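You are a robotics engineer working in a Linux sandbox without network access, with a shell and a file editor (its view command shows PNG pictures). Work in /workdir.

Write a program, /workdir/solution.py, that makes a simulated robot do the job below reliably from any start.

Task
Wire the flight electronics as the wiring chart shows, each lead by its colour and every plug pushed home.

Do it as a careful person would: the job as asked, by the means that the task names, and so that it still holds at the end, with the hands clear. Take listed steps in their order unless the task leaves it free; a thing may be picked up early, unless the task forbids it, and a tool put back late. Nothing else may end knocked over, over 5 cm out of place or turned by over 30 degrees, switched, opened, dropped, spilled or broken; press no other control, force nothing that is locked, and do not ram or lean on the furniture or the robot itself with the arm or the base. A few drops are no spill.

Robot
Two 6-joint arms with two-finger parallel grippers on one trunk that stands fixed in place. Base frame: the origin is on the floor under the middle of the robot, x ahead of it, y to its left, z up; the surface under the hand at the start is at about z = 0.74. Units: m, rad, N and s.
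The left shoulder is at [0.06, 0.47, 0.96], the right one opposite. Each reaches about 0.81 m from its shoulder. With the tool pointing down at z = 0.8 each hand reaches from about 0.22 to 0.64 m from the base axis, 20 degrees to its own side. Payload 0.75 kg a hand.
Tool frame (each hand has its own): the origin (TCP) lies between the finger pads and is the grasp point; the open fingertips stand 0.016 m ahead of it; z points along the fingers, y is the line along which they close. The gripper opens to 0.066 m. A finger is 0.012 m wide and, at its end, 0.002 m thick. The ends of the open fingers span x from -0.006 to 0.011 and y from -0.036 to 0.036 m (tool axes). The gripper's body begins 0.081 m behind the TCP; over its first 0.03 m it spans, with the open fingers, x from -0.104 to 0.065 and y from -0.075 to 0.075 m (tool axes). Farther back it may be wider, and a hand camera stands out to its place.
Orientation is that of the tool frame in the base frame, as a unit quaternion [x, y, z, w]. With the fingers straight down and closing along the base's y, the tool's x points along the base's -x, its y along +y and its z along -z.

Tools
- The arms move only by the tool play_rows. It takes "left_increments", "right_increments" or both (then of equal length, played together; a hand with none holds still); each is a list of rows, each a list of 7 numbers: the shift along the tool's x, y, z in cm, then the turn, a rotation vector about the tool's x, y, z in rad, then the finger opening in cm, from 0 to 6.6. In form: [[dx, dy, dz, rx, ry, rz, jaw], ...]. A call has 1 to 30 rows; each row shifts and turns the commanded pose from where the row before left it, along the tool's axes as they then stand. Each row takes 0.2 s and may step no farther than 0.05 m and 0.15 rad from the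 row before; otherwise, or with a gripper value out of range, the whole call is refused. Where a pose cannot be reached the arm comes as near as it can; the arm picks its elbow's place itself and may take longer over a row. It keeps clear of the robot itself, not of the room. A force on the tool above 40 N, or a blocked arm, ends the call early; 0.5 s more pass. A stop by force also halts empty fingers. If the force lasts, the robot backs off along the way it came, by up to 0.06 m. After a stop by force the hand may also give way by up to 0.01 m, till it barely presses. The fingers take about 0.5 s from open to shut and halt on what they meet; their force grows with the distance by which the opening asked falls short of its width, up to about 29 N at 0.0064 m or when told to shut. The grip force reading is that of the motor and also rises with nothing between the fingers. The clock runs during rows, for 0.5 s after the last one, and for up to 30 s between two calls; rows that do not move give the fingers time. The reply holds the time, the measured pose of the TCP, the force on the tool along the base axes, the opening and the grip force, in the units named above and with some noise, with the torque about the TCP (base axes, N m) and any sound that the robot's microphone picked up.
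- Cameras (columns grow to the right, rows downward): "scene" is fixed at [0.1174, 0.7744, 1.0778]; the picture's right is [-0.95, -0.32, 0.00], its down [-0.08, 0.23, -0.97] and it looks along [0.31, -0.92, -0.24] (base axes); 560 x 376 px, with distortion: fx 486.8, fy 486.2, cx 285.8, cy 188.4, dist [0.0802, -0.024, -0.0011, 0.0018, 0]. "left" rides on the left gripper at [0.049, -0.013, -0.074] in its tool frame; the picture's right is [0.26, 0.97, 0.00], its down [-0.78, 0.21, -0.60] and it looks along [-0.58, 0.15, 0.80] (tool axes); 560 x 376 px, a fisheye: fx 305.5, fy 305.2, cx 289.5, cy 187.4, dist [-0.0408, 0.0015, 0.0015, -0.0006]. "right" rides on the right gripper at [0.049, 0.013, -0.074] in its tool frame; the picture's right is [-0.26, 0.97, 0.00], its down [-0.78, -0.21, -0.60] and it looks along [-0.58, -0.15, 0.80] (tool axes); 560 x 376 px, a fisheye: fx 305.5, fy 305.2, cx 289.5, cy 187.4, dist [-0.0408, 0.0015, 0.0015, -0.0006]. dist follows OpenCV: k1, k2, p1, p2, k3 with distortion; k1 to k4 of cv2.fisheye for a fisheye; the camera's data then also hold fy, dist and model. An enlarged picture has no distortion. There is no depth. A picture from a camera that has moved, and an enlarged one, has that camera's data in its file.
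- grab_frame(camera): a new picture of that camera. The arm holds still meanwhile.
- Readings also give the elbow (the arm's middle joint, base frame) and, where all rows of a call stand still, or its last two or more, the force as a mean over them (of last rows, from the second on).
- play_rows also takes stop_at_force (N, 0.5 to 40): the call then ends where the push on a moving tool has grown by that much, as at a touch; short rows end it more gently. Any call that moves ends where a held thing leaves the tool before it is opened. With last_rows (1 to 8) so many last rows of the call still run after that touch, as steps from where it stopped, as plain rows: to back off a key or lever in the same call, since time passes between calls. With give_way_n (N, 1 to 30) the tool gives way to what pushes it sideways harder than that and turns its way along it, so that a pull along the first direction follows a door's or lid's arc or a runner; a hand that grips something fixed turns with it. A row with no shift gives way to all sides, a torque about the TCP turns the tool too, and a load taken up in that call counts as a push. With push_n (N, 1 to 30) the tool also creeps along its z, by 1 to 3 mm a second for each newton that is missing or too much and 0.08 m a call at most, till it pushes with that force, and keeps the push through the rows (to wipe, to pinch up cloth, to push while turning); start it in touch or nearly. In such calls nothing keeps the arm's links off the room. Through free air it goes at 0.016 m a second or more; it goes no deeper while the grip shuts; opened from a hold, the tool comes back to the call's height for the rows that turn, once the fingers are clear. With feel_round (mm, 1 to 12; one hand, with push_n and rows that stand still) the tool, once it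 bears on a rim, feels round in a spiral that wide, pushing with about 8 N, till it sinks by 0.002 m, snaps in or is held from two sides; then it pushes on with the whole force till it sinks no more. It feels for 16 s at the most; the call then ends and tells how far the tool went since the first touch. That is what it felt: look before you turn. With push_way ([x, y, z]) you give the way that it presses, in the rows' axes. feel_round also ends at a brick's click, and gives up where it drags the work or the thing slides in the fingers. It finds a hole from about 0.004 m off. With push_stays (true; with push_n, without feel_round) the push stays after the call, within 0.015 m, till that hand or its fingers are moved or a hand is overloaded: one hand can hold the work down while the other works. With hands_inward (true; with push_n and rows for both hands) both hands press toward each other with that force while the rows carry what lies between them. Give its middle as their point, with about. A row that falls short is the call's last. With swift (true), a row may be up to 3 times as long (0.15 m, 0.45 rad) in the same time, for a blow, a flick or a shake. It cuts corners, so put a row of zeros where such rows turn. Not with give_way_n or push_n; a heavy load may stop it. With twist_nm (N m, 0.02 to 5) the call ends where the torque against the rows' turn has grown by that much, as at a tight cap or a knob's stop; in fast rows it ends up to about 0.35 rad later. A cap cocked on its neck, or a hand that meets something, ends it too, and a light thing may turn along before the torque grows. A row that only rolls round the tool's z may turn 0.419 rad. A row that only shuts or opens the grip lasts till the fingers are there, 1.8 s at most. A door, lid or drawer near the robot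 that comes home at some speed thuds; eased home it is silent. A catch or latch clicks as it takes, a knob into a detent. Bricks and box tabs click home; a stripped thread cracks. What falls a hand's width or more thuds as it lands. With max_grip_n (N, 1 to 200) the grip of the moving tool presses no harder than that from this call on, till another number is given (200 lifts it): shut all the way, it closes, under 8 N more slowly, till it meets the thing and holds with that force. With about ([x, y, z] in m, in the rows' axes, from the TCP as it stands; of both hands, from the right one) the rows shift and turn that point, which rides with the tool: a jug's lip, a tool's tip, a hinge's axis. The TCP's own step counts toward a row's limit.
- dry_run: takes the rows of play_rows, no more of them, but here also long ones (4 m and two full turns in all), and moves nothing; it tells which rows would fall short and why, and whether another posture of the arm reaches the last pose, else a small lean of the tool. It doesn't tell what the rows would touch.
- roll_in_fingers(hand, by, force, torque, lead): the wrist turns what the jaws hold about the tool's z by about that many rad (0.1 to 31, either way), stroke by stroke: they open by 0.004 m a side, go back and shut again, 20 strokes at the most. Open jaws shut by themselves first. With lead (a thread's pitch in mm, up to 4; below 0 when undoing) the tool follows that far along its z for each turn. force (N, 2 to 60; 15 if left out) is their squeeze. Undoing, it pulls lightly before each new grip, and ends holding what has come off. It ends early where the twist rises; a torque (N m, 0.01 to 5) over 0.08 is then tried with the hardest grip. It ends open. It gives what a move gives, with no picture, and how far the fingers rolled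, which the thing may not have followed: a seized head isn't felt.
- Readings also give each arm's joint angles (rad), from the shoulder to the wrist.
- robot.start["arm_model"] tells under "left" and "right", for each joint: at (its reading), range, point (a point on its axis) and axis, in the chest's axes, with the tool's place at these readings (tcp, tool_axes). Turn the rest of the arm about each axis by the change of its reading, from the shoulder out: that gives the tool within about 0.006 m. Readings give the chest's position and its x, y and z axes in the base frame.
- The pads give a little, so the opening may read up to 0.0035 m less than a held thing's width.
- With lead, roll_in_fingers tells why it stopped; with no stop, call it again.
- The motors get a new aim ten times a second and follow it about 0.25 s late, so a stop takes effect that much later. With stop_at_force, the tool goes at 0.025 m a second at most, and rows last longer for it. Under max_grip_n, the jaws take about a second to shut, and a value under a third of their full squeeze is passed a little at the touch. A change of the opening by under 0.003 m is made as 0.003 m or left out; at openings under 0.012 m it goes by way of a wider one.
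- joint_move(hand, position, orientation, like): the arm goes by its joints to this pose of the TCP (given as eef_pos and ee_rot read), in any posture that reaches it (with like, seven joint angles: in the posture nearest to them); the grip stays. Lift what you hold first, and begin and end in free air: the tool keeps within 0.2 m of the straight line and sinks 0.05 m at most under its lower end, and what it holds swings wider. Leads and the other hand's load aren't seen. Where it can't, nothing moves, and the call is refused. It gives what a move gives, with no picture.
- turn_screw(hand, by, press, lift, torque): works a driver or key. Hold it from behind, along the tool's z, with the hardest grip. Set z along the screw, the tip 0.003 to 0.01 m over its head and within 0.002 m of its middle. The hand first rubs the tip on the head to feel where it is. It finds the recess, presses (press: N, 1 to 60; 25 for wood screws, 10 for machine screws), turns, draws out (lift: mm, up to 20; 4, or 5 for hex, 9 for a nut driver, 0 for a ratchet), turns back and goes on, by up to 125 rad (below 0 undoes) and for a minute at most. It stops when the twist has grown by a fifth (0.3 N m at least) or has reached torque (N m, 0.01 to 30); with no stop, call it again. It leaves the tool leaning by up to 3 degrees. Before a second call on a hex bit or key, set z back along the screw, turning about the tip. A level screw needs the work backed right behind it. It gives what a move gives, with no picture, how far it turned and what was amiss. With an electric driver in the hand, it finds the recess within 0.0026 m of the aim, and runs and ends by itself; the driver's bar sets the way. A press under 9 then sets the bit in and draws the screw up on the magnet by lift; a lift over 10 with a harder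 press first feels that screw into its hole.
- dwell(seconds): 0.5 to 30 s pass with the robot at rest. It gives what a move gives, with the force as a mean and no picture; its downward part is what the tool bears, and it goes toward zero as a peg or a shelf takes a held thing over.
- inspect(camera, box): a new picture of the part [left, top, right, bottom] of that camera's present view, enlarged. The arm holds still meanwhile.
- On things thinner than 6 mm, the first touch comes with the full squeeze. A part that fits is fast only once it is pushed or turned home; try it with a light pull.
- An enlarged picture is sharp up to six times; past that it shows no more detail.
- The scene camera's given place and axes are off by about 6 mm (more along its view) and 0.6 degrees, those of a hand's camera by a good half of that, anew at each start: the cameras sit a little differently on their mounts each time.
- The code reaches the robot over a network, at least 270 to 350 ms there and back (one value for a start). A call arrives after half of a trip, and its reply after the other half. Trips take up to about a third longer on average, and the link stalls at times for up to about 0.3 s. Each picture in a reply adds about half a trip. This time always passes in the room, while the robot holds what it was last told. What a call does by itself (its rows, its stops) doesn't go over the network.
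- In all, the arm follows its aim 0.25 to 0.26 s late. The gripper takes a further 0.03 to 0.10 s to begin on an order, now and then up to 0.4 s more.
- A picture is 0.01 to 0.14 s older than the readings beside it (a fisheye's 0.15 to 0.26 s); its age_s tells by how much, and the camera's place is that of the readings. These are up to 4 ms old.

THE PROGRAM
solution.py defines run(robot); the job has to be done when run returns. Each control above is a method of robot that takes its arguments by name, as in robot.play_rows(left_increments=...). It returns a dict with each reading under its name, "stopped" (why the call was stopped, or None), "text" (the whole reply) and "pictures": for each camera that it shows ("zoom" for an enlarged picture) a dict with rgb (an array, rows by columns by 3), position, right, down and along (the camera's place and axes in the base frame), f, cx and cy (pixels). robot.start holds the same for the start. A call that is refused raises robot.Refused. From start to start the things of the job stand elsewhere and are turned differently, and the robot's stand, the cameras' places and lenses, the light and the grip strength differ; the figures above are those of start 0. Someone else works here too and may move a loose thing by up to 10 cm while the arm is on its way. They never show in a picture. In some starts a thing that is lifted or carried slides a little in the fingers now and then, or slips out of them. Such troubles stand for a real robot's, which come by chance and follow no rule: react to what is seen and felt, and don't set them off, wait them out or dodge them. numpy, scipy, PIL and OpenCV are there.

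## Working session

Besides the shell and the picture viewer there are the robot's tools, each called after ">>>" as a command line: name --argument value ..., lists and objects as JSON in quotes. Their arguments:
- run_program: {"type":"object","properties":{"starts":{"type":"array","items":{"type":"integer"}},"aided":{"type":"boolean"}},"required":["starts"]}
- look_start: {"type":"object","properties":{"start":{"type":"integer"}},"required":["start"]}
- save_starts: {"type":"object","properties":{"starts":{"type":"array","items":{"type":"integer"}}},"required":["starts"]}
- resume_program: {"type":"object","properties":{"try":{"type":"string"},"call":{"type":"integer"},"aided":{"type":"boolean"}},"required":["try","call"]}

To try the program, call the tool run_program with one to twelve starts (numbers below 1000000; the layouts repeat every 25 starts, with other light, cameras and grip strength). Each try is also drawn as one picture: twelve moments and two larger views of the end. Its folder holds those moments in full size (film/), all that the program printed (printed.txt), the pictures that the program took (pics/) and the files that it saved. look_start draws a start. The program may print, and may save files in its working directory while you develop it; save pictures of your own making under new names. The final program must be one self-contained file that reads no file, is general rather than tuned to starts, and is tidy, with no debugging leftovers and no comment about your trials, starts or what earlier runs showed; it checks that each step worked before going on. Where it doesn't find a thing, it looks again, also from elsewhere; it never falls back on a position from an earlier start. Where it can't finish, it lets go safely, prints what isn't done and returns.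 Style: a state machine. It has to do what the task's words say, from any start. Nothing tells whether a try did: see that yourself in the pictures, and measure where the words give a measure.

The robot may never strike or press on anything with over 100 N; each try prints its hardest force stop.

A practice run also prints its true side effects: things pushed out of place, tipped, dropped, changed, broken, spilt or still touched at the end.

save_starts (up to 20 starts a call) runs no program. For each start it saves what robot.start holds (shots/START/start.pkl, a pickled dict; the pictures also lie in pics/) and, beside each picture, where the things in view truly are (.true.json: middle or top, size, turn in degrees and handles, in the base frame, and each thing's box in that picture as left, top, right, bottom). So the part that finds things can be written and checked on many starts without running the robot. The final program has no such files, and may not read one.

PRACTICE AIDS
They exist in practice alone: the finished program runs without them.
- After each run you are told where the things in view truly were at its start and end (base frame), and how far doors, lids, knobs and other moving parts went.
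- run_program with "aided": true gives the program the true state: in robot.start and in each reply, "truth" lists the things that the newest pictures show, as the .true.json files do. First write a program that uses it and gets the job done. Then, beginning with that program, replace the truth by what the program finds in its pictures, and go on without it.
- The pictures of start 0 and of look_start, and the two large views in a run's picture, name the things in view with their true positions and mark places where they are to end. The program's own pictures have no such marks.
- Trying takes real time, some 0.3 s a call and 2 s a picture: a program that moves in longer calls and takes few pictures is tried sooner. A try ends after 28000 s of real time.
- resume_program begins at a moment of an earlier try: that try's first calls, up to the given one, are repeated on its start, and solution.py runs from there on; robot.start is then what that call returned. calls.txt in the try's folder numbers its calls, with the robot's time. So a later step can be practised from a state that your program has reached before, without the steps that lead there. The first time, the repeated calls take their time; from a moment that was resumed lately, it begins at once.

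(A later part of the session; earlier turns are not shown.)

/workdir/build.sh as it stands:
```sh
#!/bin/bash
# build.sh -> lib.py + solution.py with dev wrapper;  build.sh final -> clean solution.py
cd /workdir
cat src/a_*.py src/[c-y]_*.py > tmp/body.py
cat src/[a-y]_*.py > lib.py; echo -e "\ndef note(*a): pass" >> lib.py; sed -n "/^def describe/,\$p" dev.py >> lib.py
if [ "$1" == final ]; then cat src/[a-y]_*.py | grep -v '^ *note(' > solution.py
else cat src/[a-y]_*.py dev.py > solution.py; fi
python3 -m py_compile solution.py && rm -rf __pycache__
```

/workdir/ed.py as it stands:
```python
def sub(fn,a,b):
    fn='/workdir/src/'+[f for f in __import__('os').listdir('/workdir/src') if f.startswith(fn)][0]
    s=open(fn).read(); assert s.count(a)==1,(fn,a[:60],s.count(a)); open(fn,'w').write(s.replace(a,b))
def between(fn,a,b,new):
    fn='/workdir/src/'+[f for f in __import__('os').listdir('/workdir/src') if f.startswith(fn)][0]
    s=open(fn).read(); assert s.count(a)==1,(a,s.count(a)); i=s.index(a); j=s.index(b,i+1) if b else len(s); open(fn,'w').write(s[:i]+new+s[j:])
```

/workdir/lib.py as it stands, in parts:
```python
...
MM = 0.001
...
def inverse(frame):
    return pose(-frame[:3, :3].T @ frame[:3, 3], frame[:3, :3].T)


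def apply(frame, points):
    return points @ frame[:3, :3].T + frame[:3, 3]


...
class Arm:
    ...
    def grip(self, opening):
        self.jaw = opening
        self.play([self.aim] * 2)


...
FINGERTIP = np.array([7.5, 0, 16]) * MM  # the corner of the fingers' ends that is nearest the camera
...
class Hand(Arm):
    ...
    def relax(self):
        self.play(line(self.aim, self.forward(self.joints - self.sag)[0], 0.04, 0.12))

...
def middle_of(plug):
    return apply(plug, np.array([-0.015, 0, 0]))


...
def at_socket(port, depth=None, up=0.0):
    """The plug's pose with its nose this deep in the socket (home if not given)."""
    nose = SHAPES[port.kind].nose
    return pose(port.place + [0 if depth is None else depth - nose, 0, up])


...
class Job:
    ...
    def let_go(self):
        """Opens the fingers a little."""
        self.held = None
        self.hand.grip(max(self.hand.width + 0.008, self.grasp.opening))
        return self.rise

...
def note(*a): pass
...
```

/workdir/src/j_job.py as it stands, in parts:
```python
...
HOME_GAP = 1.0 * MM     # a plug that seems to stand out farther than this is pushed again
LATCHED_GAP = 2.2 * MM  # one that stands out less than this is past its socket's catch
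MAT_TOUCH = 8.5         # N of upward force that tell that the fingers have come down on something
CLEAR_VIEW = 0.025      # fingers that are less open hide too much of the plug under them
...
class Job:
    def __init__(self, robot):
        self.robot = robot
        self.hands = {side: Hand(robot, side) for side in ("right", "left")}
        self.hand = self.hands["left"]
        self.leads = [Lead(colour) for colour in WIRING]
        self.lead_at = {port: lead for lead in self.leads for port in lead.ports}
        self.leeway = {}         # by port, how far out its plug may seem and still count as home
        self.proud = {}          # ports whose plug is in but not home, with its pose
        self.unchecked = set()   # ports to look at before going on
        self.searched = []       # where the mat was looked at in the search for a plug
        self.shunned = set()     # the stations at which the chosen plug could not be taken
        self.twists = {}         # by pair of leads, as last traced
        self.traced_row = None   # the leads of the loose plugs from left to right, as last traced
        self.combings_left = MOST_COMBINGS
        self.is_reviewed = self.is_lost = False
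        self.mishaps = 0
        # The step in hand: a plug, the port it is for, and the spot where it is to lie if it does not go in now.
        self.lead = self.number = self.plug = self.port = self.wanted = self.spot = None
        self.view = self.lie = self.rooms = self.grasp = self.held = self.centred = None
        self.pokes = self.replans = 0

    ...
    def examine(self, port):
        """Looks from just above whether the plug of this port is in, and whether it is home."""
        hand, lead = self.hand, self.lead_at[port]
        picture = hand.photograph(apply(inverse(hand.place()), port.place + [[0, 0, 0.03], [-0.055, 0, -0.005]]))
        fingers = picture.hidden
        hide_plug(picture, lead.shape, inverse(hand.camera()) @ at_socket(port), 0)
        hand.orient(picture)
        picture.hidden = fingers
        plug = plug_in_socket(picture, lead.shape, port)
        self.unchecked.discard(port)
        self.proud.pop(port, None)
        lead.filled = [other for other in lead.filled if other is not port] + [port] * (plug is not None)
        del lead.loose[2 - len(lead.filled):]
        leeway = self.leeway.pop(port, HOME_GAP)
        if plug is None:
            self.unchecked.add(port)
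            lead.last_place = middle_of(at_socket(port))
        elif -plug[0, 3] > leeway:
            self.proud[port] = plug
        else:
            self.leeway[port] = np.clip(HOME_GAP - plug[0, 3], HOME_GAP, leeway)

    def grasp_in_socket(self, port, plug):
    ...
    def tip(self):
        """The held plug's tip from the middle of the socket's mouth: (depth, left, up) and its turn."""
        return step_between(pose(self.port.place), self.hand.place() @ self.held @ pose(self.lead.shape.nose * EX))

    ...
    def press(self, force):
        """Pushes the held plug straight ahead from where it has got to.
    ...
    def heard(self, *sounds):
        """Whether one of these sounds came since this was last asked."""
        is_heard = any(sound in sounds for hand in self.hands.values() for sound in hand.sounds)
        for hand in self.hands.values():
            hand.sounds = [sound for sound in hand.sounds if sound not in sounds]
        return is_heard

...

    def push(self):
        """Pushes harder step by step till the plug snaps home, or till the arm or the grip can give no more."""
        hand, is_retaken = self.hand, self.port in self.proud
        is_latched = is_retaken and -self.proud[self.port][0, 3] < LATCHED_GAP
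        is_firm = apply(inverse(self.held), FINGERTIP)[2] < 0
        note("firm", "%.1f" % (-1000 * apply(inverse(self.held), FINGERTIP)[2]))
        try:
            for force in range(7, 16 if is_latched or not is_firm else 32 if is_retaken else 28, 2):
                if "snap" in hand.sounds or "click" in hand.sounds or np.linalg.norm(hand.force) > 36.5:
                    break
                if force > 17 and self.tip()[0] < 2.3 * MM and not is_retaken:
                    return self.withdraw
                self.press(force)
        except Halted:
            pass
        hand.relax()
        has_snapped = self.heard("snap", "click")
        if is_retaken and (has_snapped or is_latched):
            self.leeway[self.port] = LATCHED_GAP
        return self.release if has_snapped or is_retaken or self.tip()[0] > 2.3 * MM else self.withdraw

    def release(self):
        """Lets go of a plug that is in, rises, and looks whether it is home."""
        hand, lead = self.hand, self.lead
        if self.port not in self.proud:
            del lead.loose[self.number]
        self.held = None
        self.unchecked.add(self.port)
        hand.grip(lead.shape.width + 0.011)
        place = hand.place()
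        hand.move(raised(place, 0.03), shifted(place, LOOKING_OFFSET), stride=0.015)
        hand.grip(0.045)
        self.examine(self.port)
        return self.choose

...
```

```bash
cd /workdir; cat > tmp/e.py <<'EOF'
from ed import *
sub('j','''LATCHED_GAP = 2.2 * MM  # one that stands out less than this is past its socket's catch
''','''LATCHED_GAP = 1.6 * MM  # one that stands out less than this is at its socket's catch, or past it
''')
sub('j','''        self.leeway = {}         # by port, how far out its plug may seem and still count as home
''','''        self.leeway = {}         # for each plug that was pushed home, how far out it may seem and still count so
''')
sub('j','''        leeway = self.leeway.pop(port, HOME_GAP)
        if plug is None:
            self.unchecked.add(port)
            lead.last_place = middle_of(at_socket(port))
        elif -plug[0, 3] > leeway:
            self.proud[port] = plug
        else:
            self.leeway[port] = np.clip(HOME_GAP - plug[0, 3], HOME_GAP, leeway)
''','''        if plug is None:
            self.unchecked.add(port)
            lead.last_place = middle_of(at_socket(port))
        elif -plug[0, 3] > self.leeway.get(port, -np.inf):
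            self.proud[port] = plug
''')
between('j','''    def push(self):''','''    def release(self):''','''    def push(self):
        """Pushes harder step by step till the plug snaps home, or till the arm or the grip can give no more.

        A plug counts as home if it snapped in or stayed where it was under a second push, and also looks so.
        """
        hand, port, is_retaken = self.hand, self.port, self.port in self.proud
        is_nearly_home = is_retaken and -self.proud[port][0, 3] < LATCHED_GAP
        is_firm = apply(inverse(self.held), FINGERTIP)[2] < 0
        note("firm", "%.1f" % (-1000 * apply(inverse(self.held), FINGERTIP)[2]))
        has_snapped = False
        try:
            for force in range(7, 16 if not is_firm else 22 if is_nearly_home else 32 if is_retaken else 28, 2):
                has_snapped |= self.heard("snap", "click")
                if has_snapped and force > 15 or np.linalg.norm(hand.force) > 36.5:
                    break
                if force > 17 and self.tip()[0] < 2.3 * MM and not is_retaken:
                    return self.withdraw
                self.press(force)
        except Halted:
            pass
        hand.relax()
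        has_snapped |= self.heard("snap", "click")
        was_home = self.leeway.pop(port, None) is not None
        if has_snapped or is_nearly_home:
            self.leeway[port] = LATCHED_GAP if was_home and not has_snapped else HOME_GAP
        return self.release if has_snapped or is_retaken or self.tip()[0] > 2.3 * MM else self.withdraw

''')
EOF
PYTHONPATH=. python3 tmp/e.py; ./build.sh; grep -n "def push" -A3 src/j_job.py | head; grep -n "def release" src/j_job.py; ./tr.sh 032_start108 464 485 'locate|fix|rooms' 200 | cut -c1-200; python3 rd.py 032_start108 left 472 478
```

```text
690:    def push(self):
691-        """Pushes harder step by step till the plug snaps home, or till the arm or the grip can give no more.
692-
693-        A plug counts as home if it snapped in or stayed where it was under a second push, and also looks so.
717:    def release(self):
464 gap VIDEO RADIO VIDEO [0.3 9.4] [-0.3 -0.3 -0.0 0.1 -1.1 0.0]
464 order g0@110 B1B0, G1G0
464 ===== green RANGE FINDER DATA (aside)
467 lying {'green': [(-56, 140, 0), (-52, 84, 0)], 'blue': [(-96, 231, 0), (-93, 175, 0)]}
467 found [-40.0 141.1 3.4 0.0 -0.0 1.3]  1.00
467 spot [-35.0 110.0] 0.40
467 grasp left pitch 15 station 18 opening 25.2 aside 0.0 spare 19.9 relay roll 0 
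469 hover [-39.2 140.3 5.7 -0.6 -1.1 2.1]  0.98
471 close [-39.6 140.0 7.7 0.0 -0.1 2.1] 0.97
472 descended [-1.7 -2.7 -0.2 0.4 0.1 -0.1]
473 gripped [0.4 -2.0 -0.4 0.0 0.0 -0.0] width 9.7
475   TEXT t=884 stopped in row 1 (left hand): the force on the tool passed its limit at 40 N (the readings are from after the stop); the commanded pose is now the measured one stopped in row 1 (left 
475 MISHAP [self.aim] * 2) /     ~~~~~~~~~^^^^^^^^^^^^^^^^ /   File "solution.py", line 799, in play /     raise Halted(reply["stopped"]) / <run_path>.Halted: stopped in row 1 (left hand): the force o
476 order  B1B0, G1G0
476 ===== blue FLIGHT COMPUTER GPS 
478 lying {'green': [(-50, 111, 0)], 'blue': [(-98, 230, 0), (-92, 174, 0)]}
478 found [-78.1 175.5 4.2 -0.2 0.1 3.6]  0.96
478 grasp left pitch 35 station 18 opening 31.3 aside 0.0 spare 16.9  roll 0 
480 hover [-71.9 176.1 6.2 0.4 -0.8 4.6]  0.85
482 close [-72.3 176.0 7.0 1.4 -1.1 4.7] 0.76
483 descended [-0.4 -1.6 1.5 -0.3 -0.4 -0.1]
485 gripped [0.8 -1.6 2.2 -0.4 -0.8 0.0] width 15.8

472 8 [500.6 124.9 757.6] [-8.5  7.   5.4] 0.0248 [0.71, 0.86, 0.0, 1.27, -0.19, 0.83, 0.86]  
473 2 [502.8 125.7 757.5] [-9.4  7.7  3.9] 0.0097 [0.71, 0.86, 0.0, 1.26, -0.19, 0.82, 0.86]  
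474 15 [503.9  98.6 757.5] [-6.6  6.   8.3] 0.0097 [0.74, 0.93, 0.0, 1.13, -0.17, 0.9, 0.83]  
475 2 [504.5 102.  757.8] [-4.7  4.9  4.5] 0.0251 [0.74, 0.93, 0.0, 1.13, -0.18, 0.91, 0.82]  stopped in row 1 (left hand): the force on the tool passed i
476 7 [491.3 101.6 804.1] [ 11.2 -10.7  -5.2] 0.0249 [0.76, 0.81, 0.0, 1.19, -0.17, 0.97, 0.82]  
477 8 [418.9 145.5 855. ] [10.3 -9.5 -3.4] 0.0657 [0.73, 0.53, 0.0, 1.5, 0.02, 1.05, 0.71]  
```

```bash
cd /workdir; cat > tmp/e.py <<'EOF'
from ed import *
sub('j','''        self.hand.grip(max(self.hand.width + 0.008, self.grasp.opening))
''','''        self.hand.grip(max(self.hand.width, self.grasp.width) + 0.01)
''')
EOF
PYTHONPATH=. python3 tmp/e.py; cat build.sh; cat dev.py; cat src/a_geom.py; cut -c1-130 src/b_words.py | awk 'NR<22 || NR>46'
```

```text
#!/bin/bash
# build.sh -> lib.py + solution.py with dev wrapper;  build.sh final -> clean solution.py
cd /workdir
cat src/a_*.py src/[c-y]_*.py > tmp/body.py
cat src/[a-y]_*.py > lib.py; echo -e "\ndef note(*a): pass" >> lib.py; sed -n "/^def describe/,\$p" dev.py >> lib.py
if [ "$1" == final ]; then cat src/[a-y]_*.py | grep -v '^ *note(' > solution.py
else cat src/[a-y]_*.py dev.py > solution.py; fi
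python3 -m py_compile solution.py && rm -rf __pycache__

# ======== development wrapper ========
import pickle, time, io, glob, traceback
np.set_printoptions(suppress=True,precision=1,linewidth=250)
LOG=[]; TRACE=io.StringIO(); REPLAY=None; REC=None; LIMIT=1300
def fmt(x):
    if isinstance(x,np.ndarray):
        if x.shape==(4,4): x=np.r_[x[:3,3]*1000,turn_of(x[:3,:3])/DEG]
        elif x.shape==(6,) and np.abs(x[:3]).max()<0.3 and np.abs(x).max()<1: x=x*[1e3,1e3,1e3,57.3,57.3,57.3]
        return '['+' '.join('%.1f'%v for v in x.ravel())+']'
    return str(x)
def note(*a): print(REC.n if REC else 0,*map(fmt,a),file=TRACE)
class Rec:
    def __init__(s,r):
        s.r=r; s.n=0; s.Refused=r.Refused; s.start=r.start; s.old=[]
        if REPLAY:
            s.start,L=pickle.load(open(glob.glob('/workdir/runs/%s/log.pkl'%REPLAY[0])[0],'rb')); s.old=L[:REPLAY[1]]
        s.last=s.start
    def __getattr__(s,name):
        def f(**k):
            if s.n>=LIMIT: raise RuntimeError('call limit')
            if s.n<len(s.old):
                n0,k0,o,_=s.old[s.n]; assert n0==name,(s.n,n0,name)
                for key in k:
                    if key.endswith('increments') and (np.shape(k[key])!=np.shape(k0.get(key)) or not np.allclose(k[key],k0[key],atol=2e-3)): note('REPLAY DIFFERS')
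                k=k0
            else: o=getattr(s.r,name)(**k)
            s.n+=1
            if 'clock' in o:
                s.last=o
                extra=[l for l in o['text'].split('\n') if 'out of reach' in l or not l.startswith(('left','right','chest','clock','stops so'))]
                if extra or o['stopped']: note('  TEXT t=%.0f'%o['clock'],o['stopped'] or '',' / '.join(extra)[:260])
            LOG.append((name,k,o,s.last))
            return o
        return f
    def save(s): pickle.dump((s.start,LOG),open('log.pkl','wb')); open('trace.txt','w').write(TRACE.getvalue())
final_run=run
def run(robot):
    global REC
    REC=Rec(robot)
    try: final_run(REC)
    except Exception: print(traceback.format_exc()[-120:]); note(traceback.format_exc())
    finally: REC.save()
PRESET=None; ONLY=None; TINTS=None
def preset():
    init=Job.__init__
    def patched(s,robot):
        init(s,robot); s.is_reviewed=True
        for name in PRESET: port=PORTS[name]; s.lead_at[port].filled.append(port)
        for side in TINTS or (): s.hands[side].tint=np.array(TINTS[side])
        for lead in s.leads:
            if ONLY and lead.colour not in ONLY: lead.tries=99
    Job.__init__=patched
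def describe(row,plan):
    out=[]
    for moves,cleared in plan:
        was={(p.lead,p.number):p for p in row}
        out.append(' '.join('%s%d@%d'%(p.lead.colour[0],p.lead.ports.index(p.port),round(p.y*1000)) for p in cleared if p!=was[p.lead,p.number])+' '+''.join('%s%d'%(p.lead.colour[0].upper(),p.lead.ports.index(p.port)) for p in moves))
        row=cleared
    return ','.join(out)
import collections
import itertools

import cv2
import numpy as np
from scipy.ndimage import gaussian_filter1d
from scipy.sparse import csr_matrix
from scipy.sparse.csgraph import dijkstra
from scipy.spatial.transform import Rotation

MM = 0.001
DEG = np.pi / 180
EX, EY, EZ = np.eye(3)


# ---------------------------------------------------------------------------------------------
# Geometry. A pose is a 4 x 4 matrix; a step is (shift, turn) in the outer frame's axes.
# ---------------------------------------------------------------------------------------------

def turn(vector):
    return cv2.Rodrigues(np.asarray(vector, float).reshape(3))[0]


def turn_of(matrix):
    return Rotation.from_matrix(matrix).as_rotvec()


def pose(place=(0, 0, 0), axes=None):
    out = np.eye(4)
    out[:3, 3] = place
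    if axes is not None:
        out[:3, :3] = axes
    return out


def inverse(frame):
    return pose(-frame[:3, :3].T @ frame[:3, 3], frame[:3, :3].T)


def apply(frame, points):
    return points @ frame[:3, :3].T + frame[:3, 3]


def stepped(frame, step):
    return pose(frame[:3, 3] + step[:3], turn(step[3:6]) @ frame[:3, :3])


def shifted(frame, shift):
    return pose(frame[:3, 3] + shift, frame[:3, :3])


def step_between(first, second):
    return np.r_[second[:3, 3] - first[:3, 3], turn_of(second[:3, :3] @ first[:3, :3].T)]


def square(matrix):
    return Rotation.from_matrix(np.array(matrix, float)).as_matrix()


def unit(vectors):
    return vectors / (np.linalg.norm(vectors, axis=-1, keepdims=True) + 1e-12)


def heading(direction):
    return np.arctan2(direction[1], direction[0])


def wrapped(angle):
    return (angle + np.pi) % (2 * np.pi) - np.pi


def spread(shift, angle):
    """Covariance of a pose that is good to about this shift and this angle."""
    return np.diag(np.r_[np.broadcast_to(shift, 3), np.broadcast_to(angle, 3)] ** 2)


def sample(image, pixels):
    """Image values at an array of (column, row) places."""
    shape = pixels.shape[:-1]
    grid = pixels.astype(np.float32).reshape(-1, shape[-1], 2)
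    return cv2.remap(image, grid, None, cv2.INTER_LINEAR).reshape(shape + image.shape[2:])


def crest(values):
    """Place (between samples) and height of the highest value in each row."""
    rows = np.arange(len(values))
    at = 1 + np.argmax(values[:, 1:-1], axis=1)
    before, top, after = values[rows, at - 1], values[rows, at], values[rows, at + 1]
    bend = np.minimum(before + after - 2 * top, -1e-9)
    is_crest = (top >= before) & (top >= after)
    return at + np.clip((before - after) / (2 * bend), -1, 1), np.where(is_crest, top, 0)


def edge_matches(grey, seen, cells, normals, size):
    """How well edges at these (row, column) cells, with normals toward the light, fit at each shift."""
    slopes = np.dstack(np.gradient(cv2.GaussianBlur(grey, (0, 0), 1.0))) * seen[..., None]
    slopes /= np.sqrt((slopes ** 2).sum(axis=2, keepdims=True) + 0.12 ** 2)
    model = np.zeros((*size, 2), np.float32)
    np.add.at(model, tuple(np.round(cells).astype(int).T), normals / np.linalg.norm(normals, axis=1).sum())
    return cv2.matchTemplate(slopes.astype(np.float32), model, cv2.TM_CCORR)


def highest(scores):
    return np.array(np.unravel_index(np.argmax(scores), scores.shape))


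class Picture:
    """A hand camera's picture, plain or enlarged.

    `read` is the camera's pose as the arm reads it; `camera` is its best known pose at the bench, and `doubt`
    the covariance of that.
    """

    def __init__(self, data):
        self.rgb = np.asarray(data["rgb"], np.float32)
        self.grey = np.sqrt(self.rgb.mean(axis=2) + 6)
        self.size = np.array(self.grey.shape[::-1])
        self.focal = np.array([data["f"], data.get("fy", data["f"])], float)
        self.centre = np.array([data["cx"], data["cy"]], float)
        self.fisheye = np.array(data["dist"], float) if data.get("model") == "fisheye" else None
        axes = np.array([data["right"], data["down"], data["along"]], float).T
        self.read = pose(data["position"], square(axes))
        self.hidden = np.zeros(self.grey.shape, np.uint8)
        self.camera = self.doubt = self.mat = None

    def project(self, points):
        """Pixels of points given in the camera's frame."""
        if self.fisheye is None:
            flat = points[..., :2] / np.maximum(points[..., 2:], 1e-4)
        else:
            radius = np.hypot(points[..., 0], points[..., 1]) + 1e-12
            angle = np.arctan2(radius, points[..., 2])
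            bent = angle * np.polyval(np.r_[self.fisheye[::-1], 1], np.minimum(angle, 1.4) ** 2)
            flat = points[..., :2] * (bent / radius)[..., None]
        return flat * self.focal + self.centre

    def rays(self, pixels):
        """Unit directions, in the camera's frame, of these pixels."""
        flat = (np.asarray(pixels, float) - self.centre) / self.focal
        if self.fisheye is None:
            return unit(np.concatenate([flat, np.ones(flat.shape[:-1] + (1,))], axis=-1))
        bent = np.linalg.norm(flat, axis=-1, keepdims=True) + 1e-12
        angle = bent
        for _ in range(6):
            angle = bent / np.polyval(np.r_[self.fisheye[::-1], 1], angle ** 2)
        return np.concatenate([flat / bent * np.sin(angle), np.cos(angle)], axis=-1)

    def shows(self, pixels, margin=2):
        inside = np.all((pixels > margin) & (pixels < self.size - 1 - margin), axis=-1)
        if self.fisheye is not None:
            inside &= np.linalg.norm((pixels - self.centre) / self.focal, axis=-1) < 0.98
        return inside

    def hide(self, points, margin=0.0, rank=1):
        """Marks the hull of these points (camera frame) as covered; nearer covers have a higher rank."""
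        hull = cv2.convexHull(np.round(self.project(points)).astype(np.int32))
        width = int(2 * margin * self.focal[0] / np.linalg.norm(points.mean(axis=0))) + 1
        cover = cv2.polylines(cv2.fillConvexPoly(np.zeros_like(self.hidden), hull, rank), [hull], True, rank, width)
        self.hidden = np.maximum(self.hidden, cover)

    def shows_freely(self, pixels, margin=2, rank=0):
        return self.shows(pixels, margin) & (sample(self.hidden, pixels) <= rank)


def fit_pose(residuals, start, prior, covariance, scale, rounds=3):
    """Robust least squares for a pose. Returns it, its covariance and the residuals' weights."""
    frame, information = start, np.linalg.inv(covariance)
    for _ in range(rounds):
        now = residuals(frame)
        slopes = np.stack([(residuals(stepped(frame, s)) - now) / 1e-6 for s in np.eye(6) * 1e-6], 1)
        weights = 1 / (1 + (now / scale) ** 2) ** 2
        normal = slopes.T @ (slopes * weights[:, None]) + information
        pull = slopes.T @ (weights * now) + information @ step_between(prior, frame)
        frame = stepped(frame, -np.linalg.solve(normal, pull))
    return frame, np.linalg.inv(normal), weights


# Outlines of the printed port names, in 0.1 mm about the middle of the word (right, up).
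WORDS = {
    "DATA": (
        "-171,52 -171,-41 -127,-41 -115,-39 -104,-32 -94,-20 -89,-2 -89,19 -96,35 -108,46 -125,51 "
        "| -152,39 -135,39 -125,37 -116,33 -109,23 -106,9 -108,-6 -113,-19 -123,-26 -133,-28 "
        "-151,-28 -153,-26 -153,35 | -43,52 -78,-42 -59,-41 -51,-18 -16,-18 -13,-20 -6,-42 13,-42 "
        "-21,51 | -33,37 -30,34 -19,-1 -20,-4 -43,-4 -46,-2 | 8,50 8,39 36,38 39,37 39,-40 40,-42 "
        "55,-42 56,-40 57,36 59,38 88,38 88,50 86,51 9,51 | 118,51 85,-42 102,-42 110,-21 112,-18 "
        "145,-18 149,-19 156,-42 173,-42 140,50 138,51 | 128,36 131,33 144,-3 141,-5 117,-4 "
        "115,-2 "),
    "RANGE": (
        "-170,36 -170,-31 -168,-32 -156,-32 -156,-8 -154,-7 -141,-7 -138,-8 -124,-32 -109,-32 "
        "-110,-28 -126,-4 -115,2 -111,12 -111,18 -115,29 -123,34 -133,36 | -153,25 -133,24 "
        "-126,20 -126,11 -133,5 -154,5 -156,7 -156,23 | -104,-32 -89,-32 -84,-15 -60,-15 -57,-17 "
        "-52,-32 -39,-33 -39,-30 -61,35 -64,36 -79,36 | -71,24 -62,-2 -63,-4 -79,-4 -79,-2 | "
        "-27,36 -29,34 -29,-32 -18,-32 -16,-31 -16,13 -15,16 11,-31 14,-32 29,-32 29,36 18,36 "
        "16,34 16,-15 -11,34 -14,36 | 45,27 39,15 38,-4 42,-18 49,-27 62,-33 75,-34 91,-31 "
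        "104,-23 105,1 103,4 77,4 75,2 75,-8 89,-8 91,-10 90,-17 81,-21 71,-22 63,-20 57,-15 "
        "53,-5 53,12 59,21 66,25 76,25 84,23 90,16 93,16 103,19 102,24 96,31 84,36 70,37 56,34 | "
        "117,36 117,-31 119,-32 171,-32 172,-23 169,-21 133,-21 131,-19 132,-7 133,-5 164,-5 "
        "167,-3 167,5 165,7 133,7 132,11 132,24 168,24 170,26 171,35 166,36 "),
        "-92,46 -94,-6 -77,-6 -69,2 -59,2 -51,-6 -49,-18 -52,-28 -61,-32 -73,-31 -79,-21 -97,-22 "
        "-94,-31 -88,-40 -77,-45 -63,-47 -48,-44 -37,-36 -32,-26 -30,-13 -32,0 -39,10 -50,16 "
        "-63,17 -76,12 -75,33 -73,34 -36,34 -36,46 -37,47 -91,47 | 12,47 12,45 45,-45 65,-45 "
        "99,47 80,47 78,46 55,-28 31,47 "),
    "12 V": (
        "-130,32 -130,17 -109,30 -108,29 -108,-33 -131,-33 -131,-47 -69,-47 -69,-33 -90,-33 "
        "-89,45 -91,46 -107,46 | -56,34 -59,24 -58,22 -41,21 -37,31 -28,34 -17,31 -15,19 -21,8 "
        "-44,-12 -55,-23 -60,-33 -60,-47 3,-47 4,-45 4,-34 3,-32 -39,-32 -34,-25 -9,-4 -1,6 3,17 "
        "3,27 0,35 -5,41 -17,47 -34,47 -46,43 | 49,46 49,44 81,-45 82,-47 101,-47 136,46 117,46 "
        "115,45 91,-29 69,45 67,46 "),
    "VIDEO": (
        "-177,40 -149,-37 -148,-39 -131,-39 -104,40 -120,40 -140,-24 -160,40 | -94,39 -94,-37 "
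        "-93,-39 -80,-39 -78,-38 -78,38 -79,40 -92,40 | -63,40 -63,-38 -24,-38 -8,-32 2,-22 6,-7 "
        "6,13 0,26 -9,34 -23,39 | -47,26 -45,28 -26,27 -17,23 -12,15 -9,5 -10,-7 -15,-18 -22,-24 "
        "-29,-26 -45,-26 -47,-25 | 20,40 21,-38 84,-38 84,-27 82,-26 38,-26 36,-24 37,-6 38,-4 "
        "78,-4 78,6 77,8 36,8 36,28 82,28 82,40 | 105,33 97,22 93,6 95,-14 102,-28 113,-36 "
        "128,-40 145,-38 160,-30 169,-17 172,0 170,17 163,30 151,38 136,42 119,40 | 121,27 130,29 "
        "141,28 149,23 154,14 156,4 154,-10 150,-20 141,-26 130,-27 123,-26 116,-21 111,-13 "
        "109,-1 110,11 114,20 "),
}
```

```bash
cd /workdir; cat src/c_bench.py
```

```text
# ---------------------------------------------------------------------------------------------
# The row of units. Bench frame: x into the units' fronts, y to the left, z up from the mat.
# ---------------------------------------------------------------------------------------------

SOCKET_HEIGHT = 32 * MM
LABEL_HEIGHT = 51 * MM
SOCKET_PROUD = 0.5 * MM
UNIT_HEIGHT = 60 * MM
MAT_ENDS = (-0.615, 0.39)  # a wall stands at the right one
MAT_DEPTH = 0.29

# Mouth of each kind of socket: width and height in mm, and whether it is round.
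MOUTHS = {"jack": (4.4, 4.4, True), "barrel": (6.5, 6.5, True), "flat": (13.4, 5.6, False),
          "square": (13.1, 9.1, False), "video": (15.2, 5.6, False)}

# Each unit: the colour of its case, and whether its print is lighter than the case.
UNITS = {"RANGE FINDER": ((200, 200, 195), False), "POSITIONING UNIT": ((190, 135, 25), False),
         "FLIGHT COMPUTER": ((40, 44, 55), True), "POWER MODULE": ((150, 35, 40), True),
         "VIDEO RADIO": ((65, 100, 85), True), "SURVEY CAMERA": ((115, 118, 130), True)}


def outlines(word):
    """The closed outlines of a word in m, each with the ink on its left."""
    return [np.array([point.split(",") for point in part.split()], float) * 0.1 * MM
            for part in WORDS[word].split("|")]


def along_outline(corners, spacing, closed=True):
    """Points along an outline, clear of sharp corners, and the normals to its left."""
    sides = np.diff(np.vstack([corners, corners[:1]]) if closed else corners, axis=0)
    points, normals = [], []
    for corner, side in zip(corners, sides):
        length = np.linalg.norm(side)
        count = max(1, int(length / spacing))
        for share in (np.arange(count) + 0.5) / count:
            points.append(corner + share * side)
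            normals.append(np.array([-side[1], side[0]]) / length)
    return np.array(points), np.array(normals)


class Port:
    """A labelled socket. Its edges are points on the front, with normals toward the light side."""

    def __init__(self, owner, word, kind, y):
        self.owner, self.word, self.kind = owner, word, kind
        self.name = f"{owner} {word}"
        self.place = np.array([0, y * MM, SOCKET_HEIGHT])
        width, height, is_round = MOUTHS[kind]
        if is_round:
            angles = np.arange(20) * np.pi / 10
            mouth = np.c_[np.cos(angles), np.sin(angles)]
        else:
            mouth = np.array([[-1, -1], [1, -1], [1, 1], [-1, 1]])
        rim, inward = along_outline(mouth * [width, height] * MM / 2, 0.7 * MM)
        letters = [along_outline(part, 0.9 * MM) for part in outlines(word)]
        ink = np.vstack([part[0] for part in letters])
        toward_ink = np.vstack([part[1] for part in letters])
        flat = np.vstack([rim + [0, SOCKET_HEIGHT], ink + [0, LABEL_HEIGHT]])
        normals = np.vstack([-inward, toward_ink if UNITS[owner][1] else -toward_ink])
        self.points = np.c_[np.zeros(len(flat)), y * MM - flat[:, 0], flat[:, 1]]
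        self.normals = np.c_[np.zeros(len(flat)), -normals[:, 0], normals[:, 1]]
        self.on_socket = np.arange(len(flat)) < len(rim)
        self.points[self.on_socket, 0] = -SOCKET_PROUD


PORTS = {port.name: port for port in (
    Port("RANGE FINDER", "DATA", "jack", 237.16),
    Port("POSITIONING UNIT", "DATA", "flat", 146.73),
    Port("FLIGHT COMPUTER", "RANGE", "jack", 63.43),
    Port("FLIGHT COMPUTER", "GPS", "flat", 21.14),
    Port("FLIGHT COMPUTER", "POWER", "barrel", -21.14),
    Port("FLIGHT COMPUTER", "LINK", "square", -63.43),
    Port("POWER MODULE", "5 V", "barrel", -138.0),
    Port("POWER MODULE", "12 V", "barrel", -182.16),
    Port("VIDEO RADIO", "POWER", "barrel", -257.73),
    Port("VIDEO RADIO", "LINK", "square", -301.02),
    Port("VIDEO RADIO", "VIDEO", "video", -344.34),
    Port("SURVEY CAMERA", "VIDEO", "video", -431.9))}


class Fix:
    """Where a picture was taken from, in the bench frame.

    `support` counts the labels that match, in parts; `quality` is the share of the edges in sight that match.
    """

    def __init__(self, camera, covariance, support=0.0, quality=0.0):
        self.camera, self.covariance, self.support, self.quality = camera, covariance, support, quality
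        self.is_sound = support > 0.25 and quality > 0.55 or support > 0.15 and quality > 0.85


def ports_in_view(picture, camera, margin=0.0):
    seen = []
    for port in PORTS.values():
        corners = port.place + [[0, a, b] for a in (-0.012 - margin, 0, 0.012 + margin)
                                for b in (-margin, 0.02 + margin)]
        local = apply(inverse(camera), corners)
        facing = -camera[0, 3] / np.linalg.norm(local.mean(axis=0))
        detail = picture.focal[0] * MM / np.linalg.norm(local.mean(axis=0))
        if picture.shows(picture.project(local)).any() and facing > 0.3 and detail * facing > 0.55:
            seen.append(port)
    return seen


def port_scores(picture, camera, port, reach, cell):
    """How well the port's edges match at each shift in the plane of the fronts."""
    margin = int(round(reach / cell))
    columns, rows = int(0.040 / cell), int(0.033 / cell)
    left, top = port.place[1] + 0.020, LABEL_HEIGHT + 0.007
    y, z = np.meshgrid(left - (np.arange(columns + 2 * margin) - margin) * cell,
                       top - (np.arange(rows + 2 * margin) - margin) * cell)
    pixels = picture.project(apply(inverse(camera), np.stack([0 * y, y, z], axis=-1)))
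    cells = (np.array([top, left]) - port.points[:, [2, 1]]) / cell
    normals = -port.normals[:, [2, 1]] * np.where(port.on_socket, 2.0, 1.0)[:, None]
    return edge_matches(sample(picture.grey, pixels), picture.shows_freely(pixels, 6), cells, normals, (rows, columns))


def roughly_placed(picture, camera, covariance, reach, slack):
    """Corrects a camera pose by the shift at which the ports in view match best."""
    ports = ports_in_view(picture, camera, reach / 2)
    if not ports:
        return camera, 0.0
    cell = 0.4 * MM if reach < 0.015 else 0.6 * MM
    maps = [port_scores(picture, camera, port, reach, cell) for port in ports]
    give = int(round(slack / cell))
    window = np.ones((2 * give + 1, 2 * give + 1), np.uint8)
    total = sum(np.maximum(cv2.dilate(scores, window), 0) ** 2 for scores in maps)
    row, column = highest(total)
    near = np.zeros(total.shape, bool)
    near[max(row - give, 0):row + give + 1, max(column - give, 0):column + give + 1] = True
    best = [np.max(scores[near]) for scores in maps]
    points, pixels = [], []
    for port, scores, score in zip(ports, maps, best):
        if score >= max(0.09, 0.55 * max(best)):
            down, right = (highest(np.where(near, scores, -1)) - total.shape[0] // 2) * cell
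            points.append(port.place + [0, 0, 0.012])
            pixels.append(picture.project(apply(inverse(camera), points[-1] - [0, right, down])))
    if not points:
        return camera, 0.0
    points, pixels = np.array(points), np.array(pixels)
    sigma = 0.4 * MM * picture.focal[0] / np.linalg.norm(points - camera[:3, 3], axis=1)[:, None]

    def residuals(frame):
        return ((picture.project(apply(inverse(frame), points)) - pixels) / sigma).ravel()

    placed = fit_pose(residuals, camera, camera, covariance, 1e3)[0]
    return fit_pose(residuals, placed, camera, covariance, 4.0)[0], float(np.sqrt(total.max()))


def finely_placed(picture, camera, prior, covariance):
    """Fits the camera pose to the edges of the labels and sockets."""
    fix = Fix(prior, covariance)
    for reach in np.array([1.3, 1.0, 0.7, 0.5]) * MM:
        ports = ports_in_view(picture, camera)
        if not ports:
            return fix
        points = np.vstack([port.points for port in ports])
        normals = np.vstack([port.normals for port in ports])
        view = inverse(camera)
        middle = picture.project(apply(view, points))
        ahead = picture.project(apply(view, points + MM * np.cross(EX, normals))) - middle
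        across = unit(ahead[:, ::-1] * [1, -1])
        gain = ((picture.project(apply(view, points + MM * normals)) - middle) * across).sum(axis=1)
        across, gain = across * np.sign(gain)[:, None], np.abs(gain)
        stride = np.maximum(gain * reach / MM, 1.5) / 4
        lines = middle[:, None] + (stride[:, None] * np.arange(-6, 7))[..., None] * across[:, None]
        profiles = sample(picture.grey, lines)
        at, height = crest(profiles[:, 2:] - profiles[:, :-2])
        in_sight = picture.shows_freely(lines).all(axis=1)
        found = in_sight & (height / stride * np.sqrt(gain) > 0.45)
        if found.sum() < 15:
            return fix
        edges = middle + ((at - 5) * stride)[:, None] * across
        sigma = 2 * np.hypot(0.45, 0.1 * gain)

        def residuals(frame):
            offsets = picture.project(apply(inverse(frame), points[found])) - edges[found]
            return (offsets * across[found]).sum(axis=1) / sigma[found]

        camera, fitted, _ = fit_pose(residuals, camera, prior, covariance, 2.5 * reach / MM, 2)
    found[found] = np.abs(residuals(camera)) < 0.8
    hits = np.split(found, np.cumsum([len(port.points) for port in ports])[:-1])
    return Fix(camera, fitted, sum(hit.mean() for hit in hits), found.sum() / in_sight.sum())


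def locate(picture, prior, covariance, reach=0.008):
    """The camera's pose in the bench frame, from a picture and a guess good to about `reach`."""
    camera, score = roughly_placed(picture, prior, covariance, reach, reach / 4)
    if score == 0:
        return Fix(prior, covariance)
    if reach > 0.005:
        camera = roughly_placed(picture, camera, covariance, 0.004, 0.0025)[0]
    return finely_placed(picture, camera, prior, covariance)
```

```bash
cd /workdir; sed -n '1,70p;102,265p' src/d_plug.py
```

```text
# ---------------------------------------------------------------------------------------------
# Plugs. Plug frame: origin in the middle of the shoulder, x along the nose, z up as it lies.
# ---------------------------------------------------------------------------------------------

CORD_RADIUS = 2.0 * MM


# Each kind of plug, in mm: the length, width and height of its body, its nose, and the rounding of its edges.
PLUGS = {"jack": (28.4, 11.2, 11.2, 12, 0.5), "barrel": (28.2, 12.2, 12.2, 8, 0.6), "flat": (28.4, 17.3, 10.2, 8, 1.4),
         "square": (28.5, 17.3, 13.2, 11, 1.5), "video": (28.2, 19.4, 10.5, 8, 1.4)}

# Each lead: its kind of plug, and its hue, the leeway in that, and its least saturation against the mat.
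LEADS = {"green": ("jack", -135, 32, 0.35), "blue": ("flat", 130, 35, 0.22),
         "red": ("barrel", -9, 19, 0.45), "orange": ("barrel", -45, 18, 0.45),
         "yellow": ("square", -80, 18, 0.45), "white": ("video", None, None, None)}


class Shape:
    """A lead's plug as it lies: a round or flat body with a boot behind it and a nose in front."""

    def __init__(self, colour, is_on_edge=False):
        self.colour, self.kind, self.is_on_edge = colour, LEADS[colour][0], is_on_edge
        self.length, self.width, self.height, self.nose, rounding = np.array(PLUGS[self.kind]) * MM
        mouth_width, mouth_height, self.is_round = MOUTHS[self.kind]
        if is_on_edge:
            self.width, self.height, mouth_width, mouth_height = self.height, self.width, mouth_height, mouth_width
        self.back = -(self.length + 12 * MM)
        self.tip = np.array([[x, y * mouth_width * MM / 2, z * mouth_height * MM / 2]
                             for x in (0, self.nose) for y in (-1, 1) for z in (-1, 1)])
        self.body = self.rounded_body(rounding)
        self.boot = np.vstack([self.ring(-self.length, 4.05 * MM), self.ring(self.back, 2.6 * MM)])
        self.cord = np.vstack([self.ring(self.back, 1.15 * CORD_RADIUS),
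                               self.ring(self.back - 8 * MM, 1.5 * CORD_RADIUS)])

    def width_at(self, station):
        """The width so far behind the shoulder."""
        return self.width if station < self.length else 7 * MM if station < -self.back else 2 * CORD_RADIUS

    @staticmethod
    def ring(x, radius):
        angles = np.arange(32) * np.pi / 16
        return np.c_[np.full(32, x), radius * np.cos(angles), radius * np.sin(angles)]

    def rounded_body(self, rounding):
        arc = np.linspace(0, np.pi / 2, 4)
        if self.is_round:
            return np.vstack([self.ring(-self.length / 2 + end * (self.length / 2 - rounding * (1 - np.sin(a))),
                                        self.width / 2 - rounding * (1 - np.cos(a)))
                              for end in (-1, 1) for a in arc])
        octant = np.array([[np.cos(a) * np.cos(b), np.cos(a) * np.sin(b), np.sin(a)] for a in arc for b in arc])
        core = np.array([self.length, self.width, self.height]) / 2 - rounding
        signs = np.array([[a, b, c] for a in (-1, 1) for b in (-1, 1) for c in (-1, 1)])
        return (signs[:, None] * (core + rounding * octant)).reshape(-1, 3) - [self.length / 2, 0, 0]


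SHAPES = {shape.kind: shape for shape in map(Shape, LEADS)}


def ramp(values, middle, width):
    return np.clip((values - middle) / width + 0.5, 0, 1)


def chroma_of(rgb):
    logs = np.log(rgb + 8)
    return np.stack([logs[..., 0] - logs[..., 1], logs[..., 2] - logs[..., 1]], axis=-1), logs.mean(axis=-1)


def mat_tint(picture):
    """The mat's chroma where it is not overexposed, in a plain picture from above whose upper middle it fills."""
    width, height = picture.size
    along = x * np.cos(yaw) + y * np.sin(yaw) - shape.length / 2
    aside = np.abs(y * np.cos(yaw) - x * np.sin(yaw))
    half = shape.width / 2
    body = (along < 0) & (along > -shape.length)
    tail = (along <= -shape.length) & (along > shape.back - 0.012)
    zones = [(0.45, body & (aside < half) & (aside > 0.003)), (0.35, body & (aside <= 0.003)),
             (0.2, tail & (aside < 0.0025)),
             (-0.5, (along < 0) & (along > shape.back) & (aside > half + 0.004) & (aside < half + 0.008)),
             (-0.25, tail & (along < -shape.length - 0.004) & (aside > 0.006) & (aside < 0.011)),
             (-0.3, (along > 0.005) & (along < 0.025) & (aside < half))]
    return sum(weight * zone / zone.sum() for weight, zone in zones).astype(np.float32)


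def spot_plugs(picture, shape, middle, span, yaws=np.arange(36) * 10 * DEG, least=0.42):
    """Such plugs that lie on the mat within `span` of a place, as (score, pose), best first."""
    cell = 1.2 * MM
    count = round((span + 0.046) / cell)
    steps = np.arange(-count, count + 1) * cell
    x, y = np.meshgrid(middle[0] + steps[middle[0] + steps < 0.035], middle[1] + steps, indexing="ij")
    pixels = picture.project(apply(inverse(picture.camera), np.stack([x, y, 0 * x + shape.height / 2], axis=-1)))
    on_mat = x + (x - picture.camera[0, 3]) * shape.height / 2 / picture.camera[2, 3] < -0.003
    on_mat &= (x > -MAT_DEPTH) & (y > MAT_ENDS[0]) & (y < MAT_ENDS[1])
    alike = likeness(sample(picture.rgb, pixels), shape.colour, picture.mat) * on_mat * picture.shows_freely(pixels)
    templates = [plug_template(shape, yaw, cell) for yaw in yaws]
    border, found = len(templates[0]) // 2, []
    while len(found) < 2 and min(alike.shape) > 2 * border and alike.sum() * cell ** 2 > 1e-4:
        scores = np.array([cv2.matchTemplate(alike.astype(np.float32), template, cv2.TM_CCORR)
                           for template in templates])
        if scores.max() < least:
            break
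        k, row, column = highest(scores)
        centre = [x[row + border, 0], y[0, column + border], shape.height / 2]
        plug = pose(centre, turn(yaws[k] * EZ)) @ pose(shape.length / 2 * EX)
        found.append((float(scores.max()), plug))
        along, aside, _ = np.moveaxis(apply(inverse(plug), np.stack([x, y, 0 * x], axis=-1)), -1, 0)
        alike[(along < 0.008) & (along > shape.back) & (np.abs(aside) < shape.width / 2 + 0.003)] = 0
    return found


def silhouette(picture, shape, plug, count=150):
    """Points of the outline of a plug's body and boot, its pose given in the camera's frame.

    Each point lies between two corners of the model. Returns their numbers, its share of the way
    between them and the outward normals in the picture.
    """
    corners = np.vstack([shape.body, shape.boot, shape.cord])
    pixels = picture.project(apply(plug, corners))
    starts = np.cumsum([0, len(shape.body), len(shape.boot), len(shape.cord)])
    hulls = [first + cv2.convexHull(pixels[first:last].astype(np.float32), returnPoints=False)[:, 0]
             for first, last in zip(starts, starts[1:])]
    lengths = [np.linalg.norm(pixels[np.roll(hull, -1)] - pixels[hull], axis=1) for hull in hulls]
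    spacing = max((lengths[0].sum() + lengths[1].sum()) / count, 1.5)
    found = []
    for part in (0, 1):
        hull, ends = hulls[part], np.cumsum(lengths[part])
        marks = np.arange(spacing / 2, ends[-1], spacing)
        side = np.searchsorted(ends, marks)
        first, second = hull[side], np.roll(hull, -1)[side]
        share = 1 - (ends[side] - marks) / lengths[part][side]
        run = pixels[second] - pixels[first]
        places = pixels[first] + share[:, None] * run
        normals = unit(run[:, ::-1] * [1, -1])
        normals *= np.sign(((places - pixels[hull].mean(axis=0)) * normals).sum(axis=1))[:, None]
        others = [pixels[other].astype(np.float32) for k, other in enumerate(hulls) if k != part]
        free = [all(cv2.pointPolygonTest(other, tuple(map(float, place)), True) < -0.4 * spacing for other in others)
                for place in places]
        found.append((first[free], second[free], share[free], normals[free]))
    return [np.concatenate(column) for column in zip(*found)]


def on_model(shape, first, second, share):
    corners = np.vstack([shape.body, shape.boot])
    return corners[first] + share[:, None] * (corners[second] - corners[first])


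def colour_edges(picture, colour, middle, normals, reach, is_close=False):
    """Along each normal, where that colour ends; and whether it clearly does.

    Once the guess is close, a change of shade counts too where the background has the same colour.
    """
    stride = max(reach / 6, 0.6)
    lines = middle[:, None] + (stride * np.arange(-11, 12))[:, None] * normals[:, None]
    rgb = sample(picture.rgb, lines)
    alike = likeness(rgb, colour, picture.mat)
    sums = np.cumsum(np.c_[np.zeros(len(rgb)), alike], axis=1)
    at = np.arange(5, 18)
    steps = ((sums[:, at - 1] - sums[:, at - 5]) - (sums[:, at + 6] - sums[:, at + 2])) / 4
    change = np.linalg.norm(np.sqrt(rgb[:, at + 1] + 6) - np.sqrt(rgb[:, at - 1] + 6), axis=-1)
    steps[is_close & (alike.min(axis=1) > 0.5) & (change.max(axis=1) > 0.35 + 2 * np.median(change, axis=1))] = 1
    clear = steps.max(axis=1, keepdims=True)
    best = np.argmax(change * (steps > 0.7 * clear) * (0.5 + steps), axis=1)
    near = np.abs(np.arange(13) - best[:, None]) <= 1
    place, height = crest(np.where(near, change, 0))
    found = picture.shows(lines).all(axis=1) & (clear[:, 0] > 0.4) & (height > 0)
    return middle + ((place - 6) * stride)[:, None] * normals, found


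def fit_plug(picture, shape, camera, prior, covariance, reach, rank=0):
    """Fits a plug's pose to its outline, from a guess good to about `reach`. Both poses are in one frame.

    Returns the pose and the share of the outline in sight that matches.
    """
    colour, view, plug = shape.colour, inverse(camera), prior
    for reach in np.geomspace(reach, 0.45 * MM, 2 + int(2.2 * np.log(reach / (0.45 * MM)))):
        first, second, share, normals = silhouette(picture, shape, view @ plug)
        points = on_model(shape, first, second, share)
        gain = picture.focal[0] / np.linalg.norm(apply(view @ plug, points).mean(axis=0))
        middle = picture.project(apply(view @ plug, points))
        in_sight = picture.shows_freely(middle[None], 8, rank)[0]
        edges, found = colour_edges(picture, colour, middle, normals, reach * gain, reach < MM)
        by_nose = (points[:, 0] > -MM) & (np.abs(points[:, 1]) < shape.tip[:, 1].max())
        found &= in_sight & ~(by_nose & (reach > 1.5 * MM) & (colour == "white"))
        if found.sum() < 12:
            return prior, 0.0
        sigma = 1.5 * np.hypot(0.5, 0.1 * MM * gain)

        def residuals(frame):
            offsets = picture.project(apply(view @ frame, points[found])) - edges[found]
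            return (offsets * normals[found]).sum(axis=1) / sigma

        plug = fit_pose(residuals, plug, prior, covariance, max(1.5, 0.6 * reach * gain / sigma), 2)[0]
    return plug, float((np.abs(residuals(plug)) < 1.35).sum() / max(in_sight.sum(), 0.6 * len(points)))


def hide_plug(picture, shape, plug, margin):
    """Marks a plug, its pose given in the camera's frame, as covering what is behind it."""
    for part in (shape.tip, shape.body, shape.boot, shape.cord):
        picture.hide(apply(plug, part), margin)


def hide_other_leads(picture, colour, margin):
    """Marks whatever has another lead's colour, and so many pixels round it, as covered."""
    others = np.max([likeness(picture.rgb, other, picture.mat) for other in LEADS if other != colour], axis=0)
    solid = cv2.morphologyEx((others > 0.85).astype(np.uint8), cv2.MORPH_OPEN, np.ones((margin, margin), np.uint8))
    picture.hidden = np.maximum(picture.hidden, cv2.dilate(solid, np.ones((2 * margin + 1,) * 2, np.uint8)))


def fit_lying(picture, shape, plug, doubt, reach):
    """Fits a plug that lies level on the mat, or is tilted by a cord; `doubt` is the covariance of the guess."""
    level = pose(plug[:3, 3], turn(heading(plug[:3, 0]) * EZ))
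    fitted, match = fit_plug(picture, shape, picture.camera, level, doubt, reach)
    if match < 0.85:
        rolls = [0] if shape.is_round else [0, -20 * DEG, 20 * DEG]
        guesses = [level @ pose(-back * EX, turn(dip * EY) @ turn(roll * EX))
                   for back, dip in ((0, 0), (5 * MM, 0), (2 * MM, 22 * DEG)) for roll in rolls]
        fits = [fit_plug(picture, shape, picture.camera, guess, doubt + spread(2 * MM, 6 * DEG), reach)
                for guess in guesses]
        tilted = max(fits, key=lambda fit: fit[1] * (fit[0][2, 2] > np.cos(45 * DEG)))
        if tilted[1] > match + 0.08 and tilted[0][2, 2] > np.cos(45 * DEG):
            return tilted
    return fitted, match


def fit_either_way(picture, shape, plug, doubt, reach):
    """Fits a plug on the mat that may be flat or on its edge. Returns its pose, the match and its shape as it lies."""
    fitted, match = fit_lying(picture, shape, plug, doubt, reach)
    if match < 0.8 and not shape.is_round:
        other = Shape(shape.colour, not shape.is_on_edge)
        turned = fit_lying(picture, other, shifted(plug, (other.height - shape.height) / 2 * EZ), doubt, reach)
        if turned[1] > max(match + 0.15, 0.6):
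            return *turned, other
    return fitted, match, shape
```

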